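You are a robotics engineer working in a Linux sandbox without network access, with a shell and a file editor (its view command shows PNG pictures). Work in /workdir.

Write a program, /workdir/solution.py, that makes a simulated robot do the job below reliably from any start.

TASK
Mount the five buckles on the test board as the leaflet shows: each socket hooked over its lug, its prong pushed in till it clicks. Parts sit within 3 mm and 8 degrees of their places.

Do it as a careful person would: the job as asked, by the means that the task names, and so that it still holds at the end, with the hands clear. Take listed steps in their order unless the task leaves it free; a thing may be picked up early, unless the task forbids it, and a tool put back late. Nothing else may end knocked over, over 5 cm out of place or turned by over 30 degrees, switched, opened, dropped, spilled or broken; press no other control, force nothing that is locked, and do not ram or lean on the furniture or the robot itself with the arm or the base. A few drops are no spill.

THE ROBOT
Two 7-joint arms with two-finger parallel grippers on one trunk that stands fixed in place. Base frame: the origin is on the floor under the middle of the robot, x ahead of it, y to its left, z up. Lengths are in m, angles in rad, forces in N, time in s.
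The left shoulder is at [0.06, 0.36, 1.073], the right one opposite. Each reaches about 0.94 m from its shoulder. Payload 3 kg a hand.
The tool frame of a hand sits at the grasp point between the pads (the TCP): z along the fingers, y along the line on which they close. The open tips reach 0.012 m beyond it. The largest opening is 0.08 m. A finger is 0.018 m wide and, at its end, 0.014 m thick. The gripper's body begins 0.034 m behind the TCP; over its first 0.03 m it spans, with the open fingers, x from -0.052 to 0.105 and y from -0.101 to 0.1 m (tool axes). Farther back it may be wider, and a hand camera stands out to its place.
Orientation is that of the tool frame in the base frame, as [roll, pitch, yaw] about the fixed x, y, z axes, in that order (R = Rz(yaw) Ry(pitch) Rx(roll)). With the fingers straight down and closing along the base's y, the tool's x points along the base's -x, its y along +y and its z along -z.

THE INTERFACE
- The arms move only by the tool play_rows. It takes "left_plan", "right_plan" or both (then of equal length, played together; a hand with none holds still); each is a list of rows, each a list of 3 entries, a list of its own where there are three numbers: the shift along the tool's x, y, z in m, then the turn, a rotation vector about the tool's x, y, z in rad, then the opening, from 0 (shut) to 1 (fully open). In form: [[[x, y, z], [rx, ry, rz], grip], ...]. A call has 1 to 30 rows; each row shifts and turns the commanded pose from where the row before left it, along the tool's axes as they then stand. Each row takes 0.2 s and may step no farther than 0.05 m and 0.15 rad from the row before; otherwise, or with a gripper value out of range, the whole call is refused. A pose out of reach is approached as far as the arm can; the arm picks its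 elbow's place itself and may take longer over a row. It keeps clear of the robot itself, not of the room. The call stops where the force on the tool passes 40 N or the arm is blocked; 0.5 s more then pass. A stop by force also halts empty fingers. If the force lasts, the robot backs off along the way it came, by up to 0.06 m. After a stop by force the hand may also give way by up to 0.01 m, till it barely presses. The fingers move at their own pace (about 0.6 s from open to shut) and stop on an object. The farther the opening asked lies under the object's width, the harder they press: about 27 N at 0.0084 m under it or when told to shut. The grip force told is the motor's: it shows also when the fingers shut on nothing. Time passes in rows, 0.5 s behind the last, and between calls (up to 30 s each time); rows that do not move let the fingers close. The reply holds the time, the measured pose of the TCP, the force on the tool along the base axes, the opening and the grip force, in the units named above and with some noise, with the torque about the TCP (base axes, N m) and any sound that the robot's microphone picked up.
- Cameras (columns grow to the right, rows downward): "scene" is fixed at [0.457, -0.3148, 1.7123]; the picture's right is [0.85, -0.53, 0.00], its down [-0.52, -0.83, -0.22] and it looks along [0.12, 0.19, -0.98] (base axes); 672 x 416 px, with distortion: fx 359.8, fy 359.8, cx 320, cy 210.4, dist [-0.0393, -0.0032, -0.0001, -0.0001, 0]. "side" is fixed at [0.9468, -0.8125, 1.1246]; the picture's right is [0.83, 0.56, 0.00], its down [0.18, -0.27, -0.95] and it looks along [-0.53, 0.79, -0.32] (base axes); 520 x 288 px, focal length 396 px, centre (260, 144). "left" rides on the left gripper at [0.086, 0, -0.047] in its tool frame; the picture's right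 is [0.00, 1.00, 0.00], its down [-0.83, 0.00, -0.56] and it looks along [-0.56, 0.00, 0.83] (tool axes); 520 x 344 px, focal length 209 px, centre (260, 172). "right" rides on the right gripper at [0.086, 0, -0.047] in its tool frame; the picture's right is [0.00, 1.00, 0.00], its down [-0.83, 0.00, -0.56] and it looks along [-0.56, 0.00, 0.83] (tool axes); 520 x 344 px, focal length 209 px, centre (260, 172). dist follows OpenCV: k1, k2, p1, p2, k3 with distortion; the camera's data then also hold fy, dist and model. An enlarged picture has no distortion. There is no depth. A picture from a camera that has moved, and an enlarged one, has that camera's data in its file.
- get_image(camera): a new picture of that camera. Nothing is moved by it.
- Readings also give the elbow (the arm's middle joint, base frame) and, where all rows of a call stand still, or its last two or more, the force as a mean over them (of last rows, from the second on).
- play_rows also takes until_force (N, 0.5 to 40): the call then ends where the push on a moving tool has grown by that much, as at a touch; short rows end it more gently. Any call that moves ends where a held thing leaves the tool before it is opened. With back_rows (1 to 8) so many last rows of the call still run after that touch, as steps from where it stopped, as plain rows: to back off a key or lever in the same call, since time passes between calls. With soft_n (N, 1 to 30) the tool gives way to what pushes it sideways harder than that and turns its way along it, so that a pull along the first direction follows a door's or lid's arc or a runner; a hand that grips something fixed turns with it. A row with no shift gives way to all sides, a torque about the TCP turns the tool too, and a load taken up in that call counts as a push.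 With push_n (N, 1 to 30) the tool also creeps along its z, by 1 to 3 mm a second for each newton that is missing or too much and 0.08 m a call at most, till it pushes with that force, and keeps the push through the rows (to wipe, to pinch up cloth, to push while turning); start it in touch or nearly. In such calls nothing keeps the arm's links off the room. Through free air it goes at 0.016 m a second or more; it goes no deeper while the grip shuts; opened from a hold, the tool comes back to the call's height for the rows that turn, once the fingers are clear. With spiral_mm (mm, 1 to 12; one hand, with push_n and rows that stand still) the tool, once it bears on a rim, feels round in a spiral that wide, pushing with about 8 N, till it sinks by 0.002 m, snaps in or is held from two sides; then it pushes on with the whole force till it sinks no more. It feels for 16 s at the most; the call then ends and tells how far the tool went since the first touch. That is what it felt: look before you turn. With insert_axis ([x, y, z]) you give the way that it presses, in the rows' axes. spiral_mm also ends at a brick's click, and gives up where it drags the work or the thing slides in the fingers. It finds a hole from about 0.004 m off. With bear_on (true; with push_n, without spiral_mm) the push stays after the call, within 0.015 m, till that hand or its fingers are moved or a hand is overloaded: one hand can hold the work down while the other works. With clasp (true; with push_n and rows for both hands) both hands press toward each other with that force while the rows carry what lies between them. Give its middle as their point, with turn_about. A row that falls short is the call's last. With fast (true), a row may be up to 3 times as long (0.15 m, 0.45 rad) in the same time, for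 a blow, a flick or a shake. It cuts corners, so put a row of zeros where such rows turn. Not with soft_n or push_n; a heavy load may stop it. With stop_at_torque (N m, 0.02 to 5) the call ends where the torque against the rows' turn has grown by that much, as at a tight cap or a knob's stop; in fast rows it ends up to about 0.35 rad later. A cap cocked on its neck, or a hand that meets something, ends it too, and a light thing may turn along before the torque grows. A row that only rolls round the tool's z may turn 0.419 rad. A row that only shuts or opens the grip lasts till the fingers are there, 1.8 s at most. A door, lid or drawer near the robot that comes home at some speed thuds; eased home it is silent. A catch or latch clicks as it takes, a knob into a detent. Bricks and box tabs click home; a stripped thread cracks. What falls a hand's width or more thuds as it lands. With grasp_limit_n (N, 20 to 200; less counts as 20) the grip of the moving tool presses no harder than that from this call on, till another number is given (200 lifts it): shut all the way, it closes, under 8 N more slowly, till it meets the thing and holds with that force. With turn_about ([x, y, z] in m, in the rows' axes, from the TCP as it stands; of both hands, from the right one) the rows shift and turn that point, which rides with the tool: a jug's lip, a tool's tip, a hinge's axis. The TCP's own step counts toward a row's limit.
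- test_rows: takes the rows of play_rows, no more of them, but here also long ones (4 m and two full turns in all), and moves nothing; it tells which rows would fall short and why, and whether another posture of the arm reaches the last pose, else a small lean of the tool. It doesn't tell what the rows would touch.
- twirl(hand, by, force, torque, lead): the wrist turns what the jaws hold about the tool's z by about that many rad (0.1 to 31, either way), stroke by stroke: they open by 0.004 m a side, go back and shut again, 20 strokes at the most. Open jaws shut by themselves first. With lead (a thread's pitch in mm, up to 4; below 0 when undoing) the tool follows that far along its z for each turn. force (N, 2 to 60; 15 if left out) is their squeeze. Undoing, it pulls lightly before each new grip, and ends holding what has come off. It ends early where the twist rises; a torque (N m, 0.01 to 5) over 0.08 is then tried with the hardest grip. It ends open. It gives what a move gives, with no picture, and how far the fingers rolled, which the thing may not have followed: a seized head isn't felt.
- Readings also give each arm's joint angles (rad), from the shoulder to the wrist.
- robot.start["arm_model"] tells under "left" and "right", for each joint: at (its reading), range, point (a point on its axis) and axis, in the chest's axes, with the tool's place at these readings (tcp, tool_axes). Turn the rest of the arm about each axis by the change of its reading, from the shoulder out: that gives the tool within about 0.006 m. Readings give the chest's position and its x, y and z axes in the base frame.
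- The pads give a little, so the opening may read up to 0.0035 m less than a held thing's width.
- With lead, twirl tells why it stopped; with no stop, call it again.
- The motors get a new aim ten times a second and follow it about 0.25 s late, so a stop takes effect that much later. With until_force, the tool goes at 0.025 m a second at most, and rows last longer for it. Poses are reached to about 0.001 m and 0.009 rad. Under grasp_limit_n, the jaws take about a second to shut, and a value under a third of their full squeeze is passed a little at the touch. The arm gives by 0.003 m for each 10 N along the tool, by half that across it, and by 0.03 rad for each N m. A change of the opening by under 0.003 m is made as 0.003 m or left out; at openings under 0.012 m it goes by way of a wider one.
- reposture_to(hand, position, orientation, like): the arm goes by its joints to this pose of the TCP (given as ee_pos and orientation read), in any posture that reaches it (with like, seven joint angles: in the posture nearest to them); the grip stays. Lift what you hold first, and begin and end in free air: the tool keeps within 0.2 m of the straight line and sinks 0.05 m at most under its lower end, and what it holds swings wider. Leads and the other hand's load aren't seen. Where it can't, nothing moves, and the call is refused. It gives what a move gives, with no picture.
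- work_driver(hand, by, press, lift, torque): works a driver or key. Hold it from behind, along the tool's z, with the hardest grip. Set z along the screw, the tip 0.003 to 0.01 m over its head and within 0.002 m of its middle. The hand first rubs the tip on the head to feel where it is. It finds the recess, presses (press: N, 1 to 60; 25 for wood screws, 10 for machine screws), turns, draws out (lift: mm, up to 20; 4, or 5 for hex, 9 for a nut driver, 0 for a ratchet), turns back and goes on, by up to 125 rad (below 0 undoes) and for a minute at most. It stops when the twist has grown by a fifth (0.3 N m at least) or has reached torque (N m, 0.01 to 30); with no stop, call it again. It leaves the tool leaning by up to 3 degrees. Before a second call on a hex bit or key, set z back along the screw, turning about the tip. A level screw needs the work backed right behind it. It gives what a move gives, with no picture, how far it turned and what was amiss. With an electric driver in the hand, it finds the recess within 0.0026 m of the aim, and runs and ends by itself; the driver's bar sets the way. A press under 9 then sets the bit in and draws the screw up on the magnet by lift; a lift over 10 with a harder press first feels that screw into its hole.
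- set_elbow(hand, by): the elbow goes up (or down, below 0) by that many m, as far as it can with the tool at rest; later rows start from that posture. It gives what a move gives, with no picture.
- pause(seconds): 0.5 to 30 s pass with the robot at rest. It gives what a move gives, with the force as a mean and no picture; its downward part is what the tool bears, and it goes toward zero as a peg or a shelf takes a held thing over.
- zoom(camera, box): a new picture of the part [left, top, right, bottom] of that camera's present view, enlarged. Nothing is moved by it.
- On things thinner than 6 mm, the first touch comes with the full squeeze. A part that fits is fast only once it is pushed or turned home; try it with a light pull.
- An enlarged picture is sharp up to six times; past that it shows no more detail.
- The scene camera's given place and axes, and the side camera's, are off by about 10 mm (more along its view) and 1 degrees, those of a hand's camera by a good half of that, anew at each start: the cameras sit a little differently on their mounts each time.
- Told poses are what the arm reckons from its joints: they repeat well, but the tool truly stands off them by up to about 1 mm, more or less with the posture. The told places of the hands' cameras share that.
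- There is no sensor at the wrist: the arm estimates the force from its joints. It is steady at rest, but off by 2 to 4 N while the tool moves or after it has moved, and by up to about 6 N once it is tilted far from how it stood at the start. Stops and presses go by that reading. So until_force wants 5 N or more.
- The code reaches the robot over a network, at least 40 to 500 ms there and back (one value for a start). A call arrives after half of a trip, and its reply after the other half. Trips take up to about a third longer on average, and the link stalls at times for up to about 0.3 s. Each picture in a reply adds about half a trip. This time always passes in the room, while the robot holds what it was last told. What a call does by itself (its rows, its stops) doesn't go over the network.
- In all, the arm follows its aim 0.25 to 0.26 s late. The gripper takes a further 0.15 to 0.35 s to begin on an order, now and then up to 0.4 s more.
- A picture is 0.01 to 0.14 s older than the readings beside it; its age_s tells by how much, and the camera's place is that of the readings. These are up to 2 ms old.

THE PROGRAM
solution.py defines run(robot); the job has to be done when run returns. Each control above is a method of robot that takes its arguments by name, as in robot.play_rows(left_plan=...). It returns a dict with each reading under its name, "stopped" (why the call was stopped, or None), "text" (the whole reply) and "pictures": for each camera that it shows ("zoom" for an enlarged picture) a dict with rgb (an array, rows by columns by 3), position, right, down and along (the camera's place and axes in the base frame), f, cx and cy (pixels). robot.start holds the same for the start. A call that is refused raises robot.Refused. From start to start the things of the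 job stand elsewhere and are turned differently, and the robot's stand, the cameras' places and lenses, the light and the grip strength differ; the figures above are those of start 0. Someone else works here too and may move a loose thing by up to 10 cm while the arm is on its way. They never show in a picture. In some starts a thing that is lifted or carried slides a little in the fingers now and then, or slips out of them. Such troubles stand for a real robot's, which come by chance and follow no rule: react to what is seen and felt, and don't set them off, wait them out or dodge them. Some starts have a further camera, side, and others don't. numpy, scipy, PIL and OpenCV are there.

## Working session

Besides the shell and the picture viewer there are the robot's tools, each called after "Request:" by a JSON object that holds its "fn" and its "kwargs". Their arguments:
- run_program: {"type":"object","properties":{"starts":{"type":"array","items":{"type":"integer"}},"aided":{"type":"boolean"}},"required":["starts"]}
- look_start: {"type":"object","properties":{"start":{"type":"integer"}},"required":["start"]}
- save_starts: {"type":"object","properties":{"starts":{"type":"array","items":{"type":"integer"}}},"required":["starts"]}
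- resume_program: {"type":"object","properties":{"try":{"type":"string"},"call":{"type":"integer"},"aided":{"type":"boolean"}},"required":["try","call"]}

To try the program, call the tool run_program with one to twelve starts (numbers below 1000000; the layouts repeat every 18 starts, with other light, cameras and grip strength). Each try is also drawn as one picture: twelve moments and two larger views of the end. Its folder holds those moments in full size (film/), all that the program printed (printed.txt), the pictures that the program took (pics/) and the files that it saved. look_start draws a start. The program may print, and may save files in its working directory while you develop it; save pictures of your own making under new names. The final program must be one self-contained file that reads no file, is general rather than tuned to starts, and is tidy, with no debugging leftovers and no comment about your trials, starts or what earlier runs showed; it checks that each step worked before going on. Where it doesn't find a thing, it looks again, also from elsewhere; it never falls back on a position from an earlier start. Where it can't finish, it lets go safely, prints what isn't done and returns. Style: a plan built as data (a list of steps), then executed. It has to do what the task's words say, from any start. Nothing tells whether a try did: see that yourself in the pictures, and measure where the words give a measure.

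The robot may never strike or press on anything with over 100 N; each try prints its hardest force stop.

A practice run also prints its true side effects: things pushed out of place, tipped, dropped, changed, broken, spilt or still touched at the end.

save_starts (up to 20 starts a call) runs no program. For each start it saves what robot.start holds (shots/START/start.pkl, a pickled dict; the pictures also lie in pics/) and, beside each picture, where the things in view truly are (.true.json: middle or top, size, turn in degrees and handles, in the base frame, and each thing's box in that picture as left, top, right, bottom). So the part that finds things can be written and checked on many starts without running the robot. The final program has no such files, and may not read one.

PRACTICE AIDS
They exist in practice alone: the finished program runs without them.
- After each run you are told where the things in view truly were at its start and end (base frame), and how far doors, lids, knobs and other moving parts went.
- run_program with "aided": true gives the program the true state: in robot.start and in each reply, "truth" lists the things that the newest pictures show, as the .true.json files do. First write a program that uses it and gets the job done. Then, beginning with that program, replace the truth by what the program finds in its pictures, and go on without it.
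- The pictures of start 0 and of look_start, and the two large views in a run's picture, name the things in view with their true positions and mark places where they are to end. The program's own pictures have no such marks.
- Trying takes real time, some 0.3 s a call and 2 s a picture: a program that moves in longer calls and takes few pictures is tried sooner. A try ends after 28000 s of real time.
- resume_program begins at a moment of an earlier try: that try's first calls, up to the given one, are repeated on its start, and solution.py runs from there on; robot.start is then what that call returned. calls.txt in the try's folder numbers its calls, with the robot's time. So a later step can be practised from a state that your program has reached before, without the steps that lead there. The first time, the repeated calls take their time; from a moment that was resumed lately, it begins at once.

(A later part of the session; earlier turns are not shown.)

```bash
# `hold` is the tool's pose in the part's frame. With a `goal`, shut fingertips slide the part there.
Approach = namedtuple("Approach", "arm hold jaws goal")

TIP_GAP = 2.5 * MM
LOOK_BACK = 75 * MM
CARRY_HEIGHT = 28 * MM
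PUSH_OVERRUN = 12 * MM
GRIP_LEANS = (0, 10 * DEG, 18 * DEG)
PRESS_LEANS = (0, 18 * DEG, -20 * DEG, -35 * DEG)


def grip_hold(part, lean):
    height = TIP_GAP + FINGER_END * np.cos(lean) + FINGER_HALF_WIDTH * np.sin(lean)
    return tool_at((0, part.waist - 9 * MM * np.sin(lean), height), 0, lean)


def press_hold(part, heading, lean):
    """The hold that sets the lowest edge of the shut fingertips on a part's back."""
    edge = shifted(np.sign(lean) * FINGER_HALF_WIDTH, 0, FINGER_END)
    return tool_at((0, part.back, part.shape.top * MM), heading, lean) @ inverse(edge)


def way_in(tool):
    """The pose from which a hand looks at its work, the pose just over it, and the pose at it."""
    return tool @ shifted(z=-LOOK_BACK), raised(tool, 18 * MM), tool


def room_for(bench, part, tools, jaws):
    return min(bench.clearance(carried(tool, hand_points(jaws)), part) for tool in tools)


def choose_grip(bench, part, pose, spare=0.0):
    """The best way to take a part from this pose to its seat, with some room to spare; or None."""
    needed = 1.5 * MM * (1 + min(bench.mishaps[part], 3)) + spare
    seat = bench.board @ part.seat
    stops = [seat] if part.kind == "socket" else [seat @ shifted(y=PUSH_OVERRUN), bench.board @ part.lane]
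    options = []
    for arm, lean in itertools.product(bench.arms, GRIP_LEANS):
        hold = grip_hold(part, lean)
        taking = way_in(pose @ hold)
        leaving = [raised(stop @ hold, height) for stop in stops for height in (0, CARRY_HEIGHT)]
        if all(arm.can_reach(tool, 3 * MM + spare) for tool in taking) and \
                all(arm.can_reach(tool, 3 * MM) for tool in leaving):
            strain = max(0.0, 1 - min(arm.slack(tool) for tool in (*taking, *leaving)) / (30 * MM))
            options.append((lean / GRIP_LEANS[-1] + 4 * strain + 2 * (arm is not bench.arm), arm, hold))
    for _, arm, hold in sorted(options, key=lambda option: option[0]):
        for jaws in (part.width + 9 * MM, part.width + 5 * MM):
            if room_for(bench, part, way_in(pose @ hold)[::-1], jaws) > needed:
                return Approach(arm, hold, jaws, None)
    return None


def slides_freely(bench, part, poses):
    """Whether a part can slide through these poses without meeting anything or leaving its ground."""
    low, high = part.shape.corners.min(0), part.shape.corners.max(0)
    body = box_points((low[0], high[0]), (low[1], high[1]), (5 * MM, 5 * MM), 4 * MM)[::2]
    at_end = carried(poses[-1], part.shape.corners)
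    if poses[0][2, 3] > bench.board[2, 3] + TABLE_Z / 2:
        supported = (abs(carried(inverse(bench.board), at_end)[:, :2]) < np.multiply(BOARD_HALF, MM)).all()
    else:
        supported = bench.clutter.inside_edge(at_end) > 8 * MM
    at_first = bench.clearance(carried(poses[0], body), part)
    return supported and all(
        bench.clearance(carried(pose, body), part) > min(4 * MM, at_first + 0.5 * MM * (count - 1))
        for count, pose in enumerate(poses) if count)


def choose_slide(bench, part, pose):
    """The shortest slide after which a part can be taken; or None."""
    presses = []
    for arm, heading, lean in itertools.product(bench.arms, np.arange(-180, 180, 15) * DEG, PRESS_LEANS):
        hold = press_hold(part, heading, lean)
        tools = way_in(pose @ hold)
        if all(arm.can_reach(tool, 5 * MM) for tool in tools):
            room = room_for(bench, part, tools, 0.0)
            if room > 2 * MM:
                cost = 2 * abs(lean) + 0.3 * abs(heading) + 2 * (arm is not bench.arm)
                presses.append((cost - 2 * min(room, arm.slack(tools[-1]), 20 * MM) / (20 * MM), arm, hold))
    presses.sort(key=lambda press: press[0])
    moves = [(distance * MM, bearing * DEG, turn * DEG) for turn in (0, -25, 25, -50, 50, -90, 90)
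             for distance in (0, 12, 24, 36, 50, 70, 95, 125, 160) for bearing in range(0, 360 if distance else 1, 24)]
    for distance, bearing, turn in sorted(moves, key=lambda move: move[0] + 40 * MM * abs(move[2])) if presses else ():
        shift = distance * np.array([np.cos(bearing), np.sin(bearing), 0])
        goal = pose @ level(part.shape.middle + shift, turn) @ rigid(-part.shape.middle)
        if not choose_grip(bench, part, goal, 5 * MM):
            continue
        poses = [pose] + between(pose, goal, 6 * MM, 0.12)
        if not slides_freely(bench, part, poses):
            continue
        for _, arm, hold in presses:
            tools = [between @ hold for between in poses[::-2]] + [way_in(goal @ hold)[0]]
            if all(arm.can_reach(tool, 5 * MM) and abs(arm.twist(tool) - arm.twist(pose @ hold)) < np.pi
                   for tool in tools) and room_for(bench, part, tools, 0.0) > 2 * MM:
                return Approach(arm, hold, 0.0, goal)
    return None
EOF
sed -i 's/tools = \[between @ hold for between in poses\[::-2\]\]/tools = [stage @ hold for stage in poses[::-2]]/' src/g_plan.py
cat > src/h_steps.py <<'EOF'
# ---------------------------------------------------------------------------
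# The steps
# ---------------------------------------------------------------------------

TOUCH, JAM, HARDEST_PUSH = 6, 11, 31
LUG_TRIALS = MM * np.array([(0, 0), (0, 1.7), (0, -1.7), (1.7, 0), (-1.7, 0), (0, 3.2), (0, -3.2)])


def slide(bench, part, approach):
    """Press on a part with the shut fingertips and slide it to its goal."""
    arm, pose = approach.arm, bench.places[part]
    tool = pose @ approach.hold
    arm.travel([raised(tool, 18 * MM)])
    arm.lower(raised(tool, 5 * MM), 4 * MM, JAM)
    if arm.stopped or not 1 * MM < arm.lower(raised(tool, -5 * MM), 1 * MM, TOUCH) < 9 * MM:
        raise Trouble(f"the fingertips did not find the {part.name}")
    depth = arm.pose[2, 3] - tool[2, 3] - 2.5 * MM
    stages = [pose] + between(pose, approach.goal, 4 * MM, 0.05)
    arm.follow([raised(stage @ approach.hold, depth) for stage in stages], until_force=2 * JAM)
    bench.places[part] = raised(arm.pose, -depth - 2.5 * MM) @ inverse(approach.hold)
    bench.places[part] = level([*bench.places[part][:2, 3], pose[2, 3]], yaw_of(bench.places[part]))
    arm.move(raised(arm.pose, 20 * MM), 5 * MM)
    arm.travel([way_in(bench.places[part] @ approach.hold)[0]])
    bench.confirm(part)


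def grip(bench, part):
    """Shut the jaws on a part, after sliding it clear if need be; gives its pose in the tool's frame."""
    for _ in range(8):
        pose = bench.places[part]
        approach = choose_grip(bench, part, pose) or choose_slide(bench, part, pose)
        if not approach:
            raise Trouble(f"the {part.name} cannot be got at")
        arm = bench.use(approach.arm)
        arm.jaws = approach.jaws
        bench.go(way_in(pose @ approach.hold)[0])
        arm.settle()
        if not bench.confirm(part):
            continue
        if approach.goal is not None:
            slide(bench, part, approach)
            continue
        _, over, tool = way_in(bench.places[part] @ approach.hold)
        arm.travel([over])
        if arm.lower(tool, 3 * MM, TOUCH + 2) > 2.5 * MM:
            raise Trouble(f"something is in the way of the fingers at the {part.name}")
        arm.set_jaws(0.0)
        if not -4 * MM < arm.opening - part.width < 1.5 * MM:
            raise Trouble(f"the jaws missed the {part.name}")
        return inverse(arm.pose) @ bench.places[part]
    raise Trouble(f"the {part.name} does not stay where it can be taken")


def in_hand(bench, part, held):
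    """Where a part sits in the jaws now; None if that cannot be made out."""
    arm = bench.arm
    arm.settle()
    if arm.opening < part.width / 2:
        raise Trouble(f"the {part.name} has slipped out of the jaws")
    guess = arm.pose @ held
    found = fit_held(part, arm.look(carried(guess, part.shape.corners), 6 * MM), guess)
    return inverse(arm.pose) @ found.pose if found.support > CONFIRMED else None


def carry(bench, part, held, pose):
    """Lift a gripped part and bring it over a pose on the board."""
    arm = bench.arm
    del bench.places[part]
    goal = raised(pose @ inverse(held), CARRY_HEIGHT)
    arm.move(raised(arm.pose, goal[2, 3] - arm.pose[2, 3]), 10 * MM)
    if arm.stopped:
        raise Trouble(f"the {part.name} did not come up")
    bench.go(goal, carried(held, part.shape.corners))


def can_level(bench, held, pose):
    """Whether the hand can set a part down level in a pose, given how it holds it."""
    if held is None:
        return False
    tool = pose @ inverse(held)
    return bench.arm.can_reach(tool) and carried(tool, HAND_BODY)[:, 2].min() > pose[2, 3] + 5 * MM


def release(bench, part, pose):
    """Let go of a part that should now lie in a pose, draw back, and see how it lies."""
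    arm = bench.arm
    arm.set_jaws(part.width + 9 * MM)
    bench.places[part] = pose
    arm.move(raised(arm.pose, 22 * MM), 6 * MM)
    arm.travel([raised(arm.pose, 15 * MM), way_in(pose @ grip_hold(part, 5 * DEG))[0]])
    bench.confirm(part)


def set_down(bench, part, held, seen):
    """Lay a part that hangs over its lane down there; `seen` is how it was last seen to sit in the jaws."""
    arm, lane = bench.arm, bench.board @ part.lane
    tool = lane @ inverse(seen if can_level(bench, seen, lane) else held)
    arm.travel([raised(tool, CARRY_HEIGHT)])
    arm.lower(raised(tool, 6 * MM), 3 * MM, TOUCH)
    if not arm.stopped:
        arm.lower(raised(tool, -2 * MM), 1 * MM, TOUCH)
    release(bench, part, lane)


def hook_socket(bench, colour):
    """Lower a socket's slot over its lug."""
    part = SOCKETS[colour]
    held = grip(bench, part)
    arm, seat = bench.arm, bench.board @ part.seat
    carry(bench, part, held, seat)
    seen = held
    for trial in LUG_TRIALS:
        seen = in_hand(bench, part, seen)
        if not can_level(bench, seen, seat):
            break
        tool = seat @ shifted(*trial) @ inverse(seen)
        arm.move(raised(tool, CARRY_HEIGHT), 4 * MM)
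        arm.move(raised(tool, (LUG_HEIGHT + 4) * MM), 3 * MM)
        arm.settle()
        left = arm.lower(raised(tool, -1 * MM), 1 * MM, TOUCH + 2)
        if 3 * MM < left < (LUG_HEIGHT - 1) * MM:
            left = arm.lower(raised(arm.pose, -left), 1 * MM, JAM) + 0
            left = arm.pose[2, 3] - tool[2, 3]
        if left < 8 * MM:
            release(bench, part, seat)
            return
        arm.move(raised(arm.pose, CARRY_HEIGHT - left), 4 * MM)
    arm.travel([raised(bench.board @ part.lane @ inverse(held), CARRY_HEIGHT)])
    set_down(bench, part, held, seen)


def lay_prong(bench, colour):
    """Lay a prong on the board before its socket's mouth."""
    part = PRONGS[colour]
    held = grip(bench, part)
    carry(bench, part, held, bench.board @ part.lane)
    set_down(bench, part, held, in_hand(bench, part, held))


def press_home(arm, ahead):
    """Push harder, a little at a time, till the latch is heard, then take the push off again."""
    at_rest = arm.force - (arm.force @ ahead) * ahead
    for _ in range(12):
        if arm.heard or -arm.force @ ahead > HARDEST_PUSH:
            break
        aside = arm.force - (arm.force @ ahead) * ahead - at_rest
        arm.follow([rigid(1.5 * MM * ahead + 0.1 * MM * aside) @ arm.pose])
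    for _ in range(4):
        if -arm.force @ ahead < 3:
            break
        arm.move(rigid(0.25 * MM * (arm.force - at_rest)) @ arm.pose, 3 * MM)


def push_prong(bench, colour):
    """Slide a prong along the board into its socket till it clicks."""
    part, socket = PRONGS[colour], SOCKETS[colour]
    held = grip(bench, part)
    arm = bench.arm
    mouth = level(bench.places[socket][:3, 3], yaw_of(bench.board))
    start = carried(inverse(mouth), bench.places[part][:3, 3])[1]

    def tool(depth):
        return mouth @ shifted(0, depth, -0.8 * MM) @ inverse(held)

    arm.heard = ""
    arm.move(tool(start + 2 * MM), 2 * MM)
    arm.move(tool(0.0), 2.5 * MM, until_force=JAM)
    if carried(inverse(mouth), (arm.pose @ held)[:3, 3])[1] < -4 * MM:
        arm.move(tool(start), 3 * MM)
        raise Trouble(f"the {part.name} catches on its socket")
    press_home(arm, mouth[:3, 1])
    clicked = bool(arm.heard)
    arm.set_jaws(part.width + 9 * MM)
    bench.places[part] = mouth
    arm.move(raised(arm.pose, 22 * MM), 6 * MM)
    if not clicked:
        raise Trouble(f"the {part.name} did not click")
    bench.latched.add(colour)
    inspect(bench, colour)


def inspect(bench, colour):
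    """See that a buckle is shut and on its lug."""
    parts, shape = (SOCKETS[colour], PRONGS[colour]), buckle_shape(colour)
    arm, seat = bench.arm, bench.board @ parts[0].seat
    bench.go(way_in(seat @ tool_at((0, 5 * MM, 20 * MM), 0, 5 * DEG))[0])
    found = fit_lying(shape, bench.close_up(carried(seat, shape.corners), 6 * MM, parts), seat, 5 * MM, 8 * DEG)
    bench.places.update(dict.fromkeys(parts, found.pose))
    if found.support < CONFIRMED or not bench.hooked(colour):
        bench.latched.discard(colour)
        for part in parts:
            del bench.places[part]
        raise Trouble(f"the {colour} buckle is not as it should be")


def let_go(bench):
    """Set down whatever the working hand still holds, and lift the hand clear."""
    arm = bench.arm
    if not arm or not arm.calibrated:
        return
    arm.settle()
    if arm.jaws == 0 and arm.opening > 5 * MM:
        arm.lower(raised(arm.pose, bench.board[2, 3] + TABLE_Z + FINGER_END - arm.pose[2, 3]), 2 * MM, TOUCH)
        arm.set_jaws(arm.opening + 9 * MM)
    arm.move(bench.lifted(arm.pose, 0.08), 8 * MM)


# ---------------------------------------------------------------------------
# The plan
# ---------------------------------------------------------------------------

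Step = namedtuple("Step", "task colour action done")

LEAFLET_ORDER = ("green", "yellow", "red", "black", "blue")
TRIES = 7


def is_laid(bench, colour):
    """Whether a prong lies in line with its socket, before it or in it."""
    prong = PRONGS[colour]
    return any(bench.is_at(prong, place, 6 * MM, 12 * DEG) for place in between(prong.lane, prong.seat, 3 * MM, 1))


def is_latched(bench, colour):
    return colour in bench.latched


PLAN = [Step("hook the socket over its lug", colour, hook_socket, Bench.hooked) for colour in LEAFLET_ORDER] + [
    step for colour in LEAFLET_ORDER for step in (
        Step("lay the prong before its socket", colour, lay_prong, is_laid),
        Step("push the prong in till it clicks", colour, push_prong, is_latched))]


def next_step(bench, tries):
    """The first step that is still to do, leaving out a buckle for which a step has run out of tries."""
    given_up = set()
    for step in PLAN:
        if step.colour not in given_up and not step.done(bench, step.colour):
            if tries[step] < TRIES:
                return step
            given_up.add(step.colour)
    return None


def run(robot):
    bench, tries = Bench(robot), Counter()
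    surveyed = False
    while step := next_step(bench, tries):
        tries[step] += 1
        part = (SOCKETS if step.action is hook_socket else PRONGS)[step.colour]
        try:
            if not surveyed or part not in bench.places:
                bench.survey()
                surveyed = True
            if part not in bench.places:
                raise Trouble(f"the {part.name} is nowhere to be seen")
            if not step.done(bench, step.colour):
                step.action(bench, step.colour)
        except (Trouble, robot.Refused) as trouble:
            print(f"{step.colour} buckle, {step.task}: {trouble}")
            bench.mishaps[part] += 1
            surveyed = False
            let_go(bench)
    bench.park()
    for step in PLAN:
        if not step.done(bench, step.colour):
            print(f"Not done: {step.colour} buckle, {step.task}.")
EOF
cat > x/debug.py <<'EOF'
import pickle,time,traceback
np.set_printoptions(precision=3,suppress=True,linewidth=200)
def show(T): return np.r_[T[:3,3]*1e3,turn_of(T)/DEG].round(1).tolist()
_D=dict(n=0,t=0,bench=None,calls=0); _log=open('log.txt','w')
def L(*a): print('%6.1f #%d'%(_D['t'],_D['calls']),*a,file=_log,flush=True)
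def dump(view,items,tag,zoom=1):
    im=cv2.resize((255*(view.rgb.clip(0,255)/255)**.75).astype(np.uint8),None,fx=zoom,fy=zoom,interpolation=cv2.INTER_CUBIC)
    for k,(shape,pose) in enumerate(items):
        q=view.project(carried(pose,shape.points)); ok=view.shows(q)&shape.visible_from(carried(inverse(pose),view.camera[:3,3]))
        for p in q[ok]: cv2.circle(im,tuple(np.round((p+.5)*zoom-.5).astype(int).tolist()),0,[(0,255,255),(255,0,255),(255,255,255)][k%3],-1)
    _D['n']+=1; cv2.putText(im,'%d %s'%(_D['n'],tag),(5,20),0,.6,(255,255,0),2)
    cv2.imwrite('ov_%03d.jpg'%_D['n'],im[...,::-1]); return _D['n']
def inb(p): return show(inverse(_D['bench'].board)@p)
def name_of(shape): return next((p.name for p in PARTS if p.shape is shape),'buckle')
def wrap(owner,name,after=None,before=None):
    f=owner[name] if isinstance(owner,dict) else getattr(owner,name)
    def g(*a,**k):
        if before: before(*a,**k)
        t=time.time(); r=f(*a,**k); _D['dt']=time.time()-t
        if after: after(r,*a,**k)
        return r
    if isinstance(owner,dict): owner[name]=g
    else: setattr(owner,name,g)
G=globals(); _keep=[]
def keep(tag,view,shape,guess,r): 
    d=dict(view.__dict__); d['rgb']=d['rgb'].astype(np.uint8); _keep.append((tag,d,name_of(shape),guess,r.pose,r.support,_D['n']))
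def _read(r,arm,reply):
    _D['t']=reply.get('time',0)
    if reply.get('heard'): L('   HEARD',reply['heard'])
    if reply.get('stopped') and 'as much as was asked' not in reply['stopped']: L('   STOP',reply['stopped'][:200])
wrap(Arm,'read',_read)
wrap(Bench,'__init__',lambda r,b,robot:_D.update(bench=b))
wrap(Bench,'calibrate',lambda r,b:L('cal',b.arm.side,show(b.board),'fix',show(b.arm.fix),'frame',show(b.arm.frame)))
wrap(G,'calibrate',lambda r,v:L('cal support',r and round(float(r[2]),2)))
_in=[0]
def _any(r,shape,view,spot): _in[0]=0; L('  anyhow',name_of(shape),inb(r.pose),'%.2f'%r.support,'ov',dump(view,[(shape,r.pose)],name_of(shape)+' %.2f'%r.support)); keep('any',view,shape,spot,r)
wrap(G,'fit_anyhow',_any,lambda *a:_in.__setitem__(0,1))
def _ly(r,shape,view,guess,*a):
    if not _in[0]: L('  lying',name_of(shape),'moved',show(inverse(guess)@r.pose),'at',inb(r.pose),'%.2f'%r.support,'ov',dump(view,[(shape,r.pose)],name_of(shape)+' %.2f'%r.support)); keep('lying',view,shape,guess,r)
wrap(G,'fit_lying',_ly)
def _h(r,part,view,guess): L('  held',part.name,show(inverse(guess)@r.pose),'%.2f'%r.support,'ov',dump(view,[(part.shape,r.pose)],'held %.2f'%r.support)); keep('held',view,part.shape,guess,r)
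wrap(G,'fit_held',_h)
def _cl(r,c,board,views,kit):
    _D['maps']=_D.get('maps',0)+1
    pickle.dump(dict(board=board,views=[dict(v.__dict__,rgb=v.rgb.astype(np.uint8)) for v in views],kit=kit,places={p.name:q for p,q in _D['bench'].places.items()}),open('map%d.pkl'%_D['maps'],'wb'))
wrap(Clutter,'__init__',_cl)
wrap(Bench,'survey',lambda r,b:L('survey missing',[p.name for p in PARTS if p not in b.places]),lambda b:L('SURVEY'))
def _ap(tag):
    def f(r,bench,part,pose,spare=0):
        if not spare: L(' ',tag,part.name,r and (r.arm.side,'hold',show(r.hold@inverse(tool_at((0,0,0)))),'jaws %.0f'%(r.jaws*1e3),'slack %.0f'%(r.arm.slack(pose@r.hold)*1e3),r.goal is not None and show(inverse(pose)@r.goal)),'%.1fs'%_D['dt'])
    return f
wrap(G,'choose_grip',_ap('GRIP')); wrap(G,'choose_slide',_ap('SLIDE'))
wrap(Arm,'lower',lambda r,arm,t,step,force:L('   lower left %.1f'%(r*1e3),'off',((arm.pose-t)[:2,3]@_D['bench'].board[:2,:2]*1e3).round(1),'F',arm.force,bool(arm.stopped)))
wrap(Arm,'set_jaws',lambda r,arm,o:L('   jaws %.1f -> %.1f'%(o*1e3,arm.opening*1e3)))
def _fo(r,arm,poses,**k):
    if _D.get('press'): L('   press',inb(arm.pose)[:3],(arm.force@_D['bench'].board[:3,:3]).round(1))
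wrap(Arm,'follow',_fo)
wrap(G,'press_home',lambda *a:_D.update(press=0),lambda arm,*a:(_D.update(press=1),_fo(0,arm,0)))
def _tr(arm,st):
    if _D['bench'] is not None and _D['bench'].clutter is not None and len(st)==5: L('   route',arm.side,[tuple(np.round(inb(s)[:3]).astype(int).tolist()) for s in st[:4]])
wrap(Arm,'travel',None,_tr)
_ns=next_step
def next_step(b,t):
    s=_ns(b,t); L('STEP',s and (s.colour,s.task,t[s])); return s
_print=print
def print(*a,**k):
    if 'file' not in k: L('PRINT',*a)
    _print(*a,**k)
class Counting:
    def __init__(s,r): s.r=r
    def __getattr__(s,n):
        v=getattr(s.r,n)
        if n in('start','Refused'): return v
        def f(**k): _D['calls']+=1; return v(**k)
        return f
_run=run
def run(robot):
    try: _run(Counting(robot))
    except Exception: L(traceback.format_exc()); raise
    finally: pickle.dump(_keep,open('fits.pkl','wb'))
EOF
python3 build.py x/debug.py && cat > t5.py <<'EOF'
from dev import *
class R: pass
for s in(9,17,10,7,14,2):
    d=pickle.load(open(f'runs/010_start{s}/survey.pkl','rb')); board=d['board']
    r=R(); r.start=pickle.load(open(f'shots/{s}/start.pkl','rb')); b=Bench(r); b.board=board
    V=[view_of(v) for v in d['views']]
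    P=truth_parts(d['truth']+truth(s),board[2,3]-.016); b.places=dict(P)
    print('--',s,[[len(colour_spots(v,board,c)) for c in STRAP] for v in V[::2]])
    b.clutter=Clutter(board,V,[b.corners(p) for p in P]+[carried(board,BOARD_PLATE)]); b.arm=b.arms[d['side']=='right']
    out=''
    for K in(SOCKETS,PRONGS):
        for c in LEAFLET_ORDER:
            p=K[c]; t=time.time(); g=choose_grip(b,p,b.places[p]); tag=c[:3]+p.kind[0]
            if not g:
                g=choose_slide(b,p,b.places[p])
                if not g: out+=tag+':NONE '; continue
                out+=f'{tag}:slide[{g.arm.side[0]} h{heading_of(g.hold)/DEG:.0f} l{np.arcsin(-g.hold[2,0])/DEG:.0f} {show(inverse(b.places[p])@g.goal)[[0,1,5]].round()} {time.time()-t:.1f}s]'; b.arm=g.arm; g=choose_grip(b,p,g.goal)
            out+=f'{tag}:{g.arm.side[0]}{np.arcsin(-g.hold[2,0])/DEG:.0f} '; b.arm=g.arm; b.places[p]=board@p.seat
    print(out)
EOF
python3 t5.py
```

```text
1491 lines
-- 9 [[2, 2, 1, 1, 3], [2, 2, 1, 1, 1], [2, 2, 1, 2, 2]]
gres:l-0 yels:l-0 reds:l-0 blas:r18 blus:r18 grep:r-0 yelp:r-0 redp:r-0 blap:slide[r h120 l-35 [-26.  -4. -25.] 0.1s]blap:r18 blup:slide[r h150 l-35 [ 15. -48.  -0.] 0.1s]blup:r18 
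-- 17 [[2, 2, 2, 1, 2], [1, 2, 1, 1, 1], [1, 0, 1, 1, 3]]
gres:r18 yels:r18 reds:r10 blas:slide[r h-0 l-0 [-1. -5. 50.] 0.2s]blas:l18 blus:slide[l h30 l-0 [ 9.  2. 25.] 0.2s]blus:l-0 grep:slide[l h-45 l-0 [ -3. -24.  -0.] 0.3s]grep:l18 yelp:r10 redp:l-0 blap:slide[l h-30 l-0 [ -2.   1. -25.] 0.2s]blap:l-0 blup:slide[l h-105 l-0 [ 9.  9. 25.] 0.5s]blup:l-0 
-- 10 [[2, 2, 1, 1, 1], [2, 2, 1, 1, 1], [1, 2, 1, 2, 2]]
gres:slide[r h135 l-35 [-27.   9. -50.] 0.8s]gres:r18 yels:r-0 reds:r-0 blas:r-0 blus:r-0 grep:r-0 yelp:r-0 redp:r-0 blap:slide[r h-60 l-0 [ -4.   2. -50.] 0.5s]blap:r-0 blup:slide[r h135 l-35 [ -1.   0. -25.] 0.0s]blup:r18 
-- 7 [[2, 2, 1, 2, 3], [1, 2, 1, 1, 1], [1, 2, 1, 2, 1]]
gres:r18 yels:r-0 reds:r-0 blas:r-0 blus:r-0 grep:r-0 yelp:r-0 redp:r-0 blap:slide[r h-75 l-0 [-14.   3. -25.] 0.4s]blap:r10 blup:slide[r h-105 l18 [-3. 24. -0.] 0.2s]blup:r-0 
-- 14 [[2, 2, 1, 1, 0], [1, 2, 1, 1, 1], [2, 2, 1, 2, 4]]
gres:r-0 yels:r-0 reds:r-0 blas:r-0 blus:r-0 grep:r-0 yelp:r-0 redp:r-0 blap:slide[r h-60 l-0 [-29.  21.   0.] 0.6s]blap:r-0 blup:r10 
-- 2 [[2, 2, 1, 1, 1], [1, 2, 1, 1, 1], [1, 2, 1, 2, 3]]
gres:r-0 yels:r-0 reds:r-0 blas:r-0 blus:r-0 grep:r-0 yelp:r-0 redp:r-0 blap:slide[r h-60 l-0 [ -2.   1. -25.] 0.2s]blap:r10 blup:r-0 
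```

```bash
cd /workdir && wc -l src/*.py x/debug.py && cat src/a_geom.py src/b_shapes.py
```

```text
   97 src/a_geom.py
  161 src/b_shapes.py
  269 src/c_vision.py
  164 src/d_arm.py
  114 src/e_map.py
  230 src/f_bench.py
   99 src/g_plan.py
  267 src/h_steps.py
   80 x/debug.py
 1481 total
import copy
import functools
import itertools
from collections import Counter, namedtuple

import cv2
import numpy as np
from scipy.ndimage import gaussian_filter1d
from scipy.optimize import least_squares
from scipy.spatial.transform import Rotation

MM = 1e-3
DEG = np.pi / 180


# ---------------------------------------------------------------------------
# Poses: 4 x 4 matrices
# ---------------------------------------------------------------------------

def rigid(shift=(0, 0, 0), turn=(0, 0, 0)):
    """The pose with this origin and this rotation vector."""
    pose = np.eye(4)
    pose[:3, :3] = cv2.Rodrigues(np.array(turn, float))[0]
    pose[:3, 3] = shift
    return pose


def shifted(x=0.0, y=0.0, z=0.0):
    return rigid((x, y, z))


def raised(pose, height):
    return shifted(z=height) @ pose


def level(place, yaw):
    return rigid(place, (0, 0, yaw))


def inverse(pose):
    return np.linalg.inv(pose)


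def carried(pose, points):
    """Points of a frame, expressed in the frame that the pose is given in."""
    return np.asarray(points, float) @ pose[:3, :3].T + pose[:3, 3]


def turn_of(pose):
    return Rotation.from_matrix(pose[:3, :3]).as_rotvec()


def yaw_of(pose):
    return np.arctan2(pose[1, 0], pose[0, 0])


def wrapped(angle):
    return (angle + np.pi) % (2 * np.pi) - np.pi


def apart(a, b):
    """Distance and angle between two poses."""
    step = inverse(a) @ b
    return np.linalg.norm(step[:3, 3]), np.linalg.norm(turn_of(step))


def between(a, b, step, turn):
    """Evenly spaced poses that lead from a to b, ending at b."""
    distance, angle = apart(a, b)
    count = int(max(1, np.ceil(distance / step), np.ceil(angle / turn)))
    rotation = turn_of(inverse(a) @ b)
    shift = b[:3, 3] - a[:3, 3]
    return [rigid(share * shift) @ a @ rigid(turn=share * rotation)
            for share in np.arange(1, count + 1) / count]


def tool_at(place, heading=0.0, lean=0.0):
    """A tool pose with the fingers down, in a level frame.

    At heading 0 the jaws close along x and the hand camera looks along +y.
    A positive lean points the fingers the way that the camera looks.
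    """
    fingers_down = np.eye(4)
    fingers_down[:3, :3] = [[0, -1, 0], [-1, 0, 0], [0, 0, -1]]
    return level(place, heading) @ rigid(turn=(lean, 0, 0)) @ fingers_down


def heading_of(tool):
    return np.arctan2(-tool[1, 1], -tool[0, 1])


def box_points(x, y, z, spacing=1.0):
    """A grid of points that fills a box, corners included."""
    axes = [np.linspace(low, high, int((high - low) / spacing) + 2) for low, high in (x, y, z)]
    return np.stack(np.meshgrid(*axes), -1).reshape(-1, 3)


# ---------------------------------------------------------------------------
# The kit. Drawings are in mm: x to the right, y the way a prong goes in, z up.
# A socket's origin lies under the middle of its mouth and a prong's under the
# middle of its shoulder, so the halves of a shut buckle have the same pose.
# The board's origin is the middle of its top face.
# ---------------------------------------------------------------------------

STRAP = {"red": 15, "yellow": 20, "green": 25, "blue": 32, "black": 40}
LUG_X = {"red": -128.5, "yellow": -76.0, "green": -18.5, "blue": 45.0, "black": 116.0}
LUG_Y, LUG_HEIGHT = 52.6, 16.0
MARK_Y = (-75.8, -64.0)
BOARD_HALF, BOARD_THICKNESS = (157.1, 79.6), 16.0
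SLOT_FROM_END = 7.4
PRONG_BODY = 23.05


def mirrored(half):
    half = np.array(half, float)
    return np.vstack([half, half[::-1] * [-1, 1]])


def oblong(width, near, far, x=0.0):
    return mirrored([(width / 2, near), (width / 2, far)]) + [x, 0]


def arc(x, y, radius, start, end, count):
    return [(x + radius * np.cos(a), y + radius * np.sin(a)) for a in np.linspace(start, end, count)]


def chain(outline, z, closed=True):
    corners = [(x, y, z) for x, y in outline]
    return list(zip(corners, corners[1:] + corners[:closed]))


class Shape:
    """A thing as the edges that a camera sees of it and the upright prisms that fill it."""

    CELL = 0.25

    def __init__(self, edges, prisms, spacing):
        points, tangents = [], []
        for start, end in np.array(edges, float):
            length = np.linalg.norm(end - start)
            count = max(1, int(length / spacing))
            points += [start + (end - start) * (k + 0.5) / count for k in range(count)]
            tangents += [(end - start) / length] * count
        self.points, self.tangents = np.array(points) * MM, np.array(tangents)
        self.edges, self.prisms = edges, prisms
        outlines = np.vstack([outline for outline, _, _ in prisms])
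        self.top = max(high for _, _, high in prisms)
        self.corners = box_points(*zip(outlines.min(0), outlines.max(0)), (0, self.top), 1e3) * MM
        self.middle = self.corners.mean(0)
        self.origin = outlines.min(0) - 1
        size = ((outlines.max(0) + 1 - self.origin) / self.CELL).astype(int)
        self.low, self.high = np.full((2, size[1], size[0]), np.nan, np.float32)
        for outline, low, high in prisms:
            cells = np.zeros(self.low.shape, np.uint8)
            cv2.fillPoly(cells, [np.round((outline - self.origin) / self.CELL).astype(np.int32)], 1)
            inside = cv2.erode(cells, np.ones((3, 3))) > 0
            self.low[inside], self.high[inside] = low + 0.05, high - 0.05

    def visible_from(self, eye):
        """Which edge points the thing itself does not hide from an eye in its frame."""
        rays = eye - self.points
        rays /= np.linalg.norm(rays, axis=1, keepdims=True)
        probes = self.points[:, None] / MM + np.arange(0.6, 40, 0.5)[:, None] * rays[:, None]
        cells = np.round((probes[..., :2] - self.origin) / self.CELL).astype(int)
        column = cells[..., 0].clip(0, self.low.shape[1] - 1)
        row = cells[..., 1].clip(0, self.low.shape[0] - 1)
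        return ~((probes[..., 2] > self.low[row, column]) & (probes[..., 2] < self.high[row, column])).any(1)


class Part:
    """One half of a buckle; its sizes grow with the width of the strap.

    The jaws take it at its `waist`, and fingertips slide it by its `back`.
    Its `seat` and its `lane`, the place just before the socket, are poses on the board.
    """

    def __init__(self, colour, kind):
        self.colour, self.kind, self.name = colour, kind, f"{colour} {kind}"
        strap = STRAP[colour]
        extra = strap - 15
        width, height = strap + 8, 10.85 + 0.098 * extra
        socket_length = 32.15 + 0.652 * extra
        arm_length = 18.27 + 0.649 * extra
        notch = (8.5 + 0.263 * extra, 17.4 + 0.53 * extra)
        if kind == "socket":
            self.shape = self._socket(strap, width, height, socket_length, notch, 3.75 + 0.112 * extra)
            self.waist = (notch[1] + socket_length - 4) / 2 * MM
            self.back = socket_length / 2 * MM
        else:
            self.shape = self._prong(strap, width, height, arm_length)
            self.waist = -13 * MM
            self.back = -PRONG_BODY / 2 * MM
        self.width, self.arm_length = width * MM, arm_length * MM
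        self.seat = shifted(LUG_X[colour] * MM, (LUG_Y + SLOT_FROM_END - socket_length) * MM)
        self.lane = self.seat @ shifted(y=-(arm_length + 9 if kind == "prong" else 35) * MM)

    @staticmethod
    def _socket(strap, width, height, length, notch, notch_depth):
        half_chord = (notch[1] - notch[0]) / 2
        radius = (half_chord ** 2 + notch_depth ** 2) / (2 * notch_depth)
        sweep = np.arcsin(half_chord / radius)
        outline = mirrored(
            [(width / 2, 0)]
            + arc(width / 2 - notch_depth + radius, np.mean(notch), radius, np.pi + sweep, np.pi - sweep, 9)
            + arc(width / 2 - 4, length - 4, 4, 0, np.pi / 2, 6))
        slot = oblong(strap, length - SLOT_FROM_END - 3, length - SLOT_FROM_END + 3)
        mouth = oblong(width - 4, 2.05, height - 1.85)
        edges = chain(outline, 0) + chain(outline, height) + chain(slot, height)
        edges += [((a[0], 0, a[1]), (b[0], 0, b[1])) for a, b in chain(mouth, 0)]
        edges += [((x, y, 0), (x, y, height)) for x in (-width / 2, width / 2) for y in (0, *notch)]
        return Shape(edges, [(outline, 0, height)], 0.8)

    @staticmethod
    def _prong(strap, width, height, length):
        side, low, high = width / 2, 2.4, height - 2.4
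        body = mirrored(arc(side - 4, 4 - PRONG_BODY, 4, -np.pi / 2, 0, 6) + [(side, 0)])
        barb = (1.58 + 0.427 * length, 2.2 + 0.659 * length)
        arm = np.array([(side - 3, 0), (side - 3, barb[0]), (side - 1.15, barb[0]), (side - 1.15, barb[1]),
                        (side - 4.7, length), (side - 6.6, length), (side - 5.23, barb[0]), (side - 5.23, 0)])
        guide = oblong(1.43 + 0.113 * strap, 0, 0.797 * length)
        tines = [arm, arm * [-1, 1], guide]
        edges = chain(body, 0) + chain(body, height)
        edges += chain(oblong(strap, -11.2, -7.1), height) + chain(oblong(strap, -18.74, -14.6), height)
        edges += [((x, 0, 0), (x, 0, height)) for x in (-side, side)]
        for tine in tines:
            edges += chain(tine, low, closed=False) + chain(tine, high, closed=False)
        return Shape(edges, [(body, 0, height)] + [(tine, low, high) for tine in tines], 0.8)


def board_shape():
    """The board's outline, its colour marks and its lugs."""
    edges = chain(oblong(2 * BOARD_HALF[0], -BOARD_HALF[1], BOARD_HALF[1]), 0)
    prisms = []
    for colour, x in LUG_X.items():
        edges += chain(oblong(STRAP[colour] + 6.75, *MARK_Y, x), 0)
        width, near, far = STRAP[colour] - 1.75, LUG_Y - 2.2, LUG_Y + 2.2
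        side = [(width / 2, 0), (width / 2, LUG_HEIGHT - 2.2), (width / 2 - 1.75, LUG_HEIGHT - 0.4)]
        for a, b in chain(mirrored(side) + [x, 0], 0):
            edges += [((a[0], y, a[1]), (b[0], y, b[1])) for y in (near, far)]
        prisms.append((oblong(width, near, far, x), 0, LUG_HEIGHT - 1.2))
    return Shape(edges, prisms, 1.5)


BOARD = board_shape()
BOARD_PLATE = MM * box_points((-BOARD_HALF[0], BOARD_HALF[0]), (-BOARD_HALF[1], BOARD_HALF[1]),
                              (-BOARD_THICKNESS, 0), 1e3)
LUG_ROW = MM * box_points((-137, 137), (LUG_Y - 3, LUG_Y + 3), (0, LUG_HEIGHT), 1e3)
TABLE_Z = -BOARD_THICKNESS * MM
SOCKETS = {colour: Part(colour, "socket") for colour in STRAP}
PRONGS = {colour: Part(colour, "prong") for colour in STRAP}
PARTS = [*SOCKETS.values(), *PRONGS.values()]


def buckle_shape(colour):
    socket, prong = SOCKETS[colour].shape, PRONGS[colour].shape
    return Shape(socket.edges + prong.edges, prong.prisms + socket.prisms, 0.8)
```

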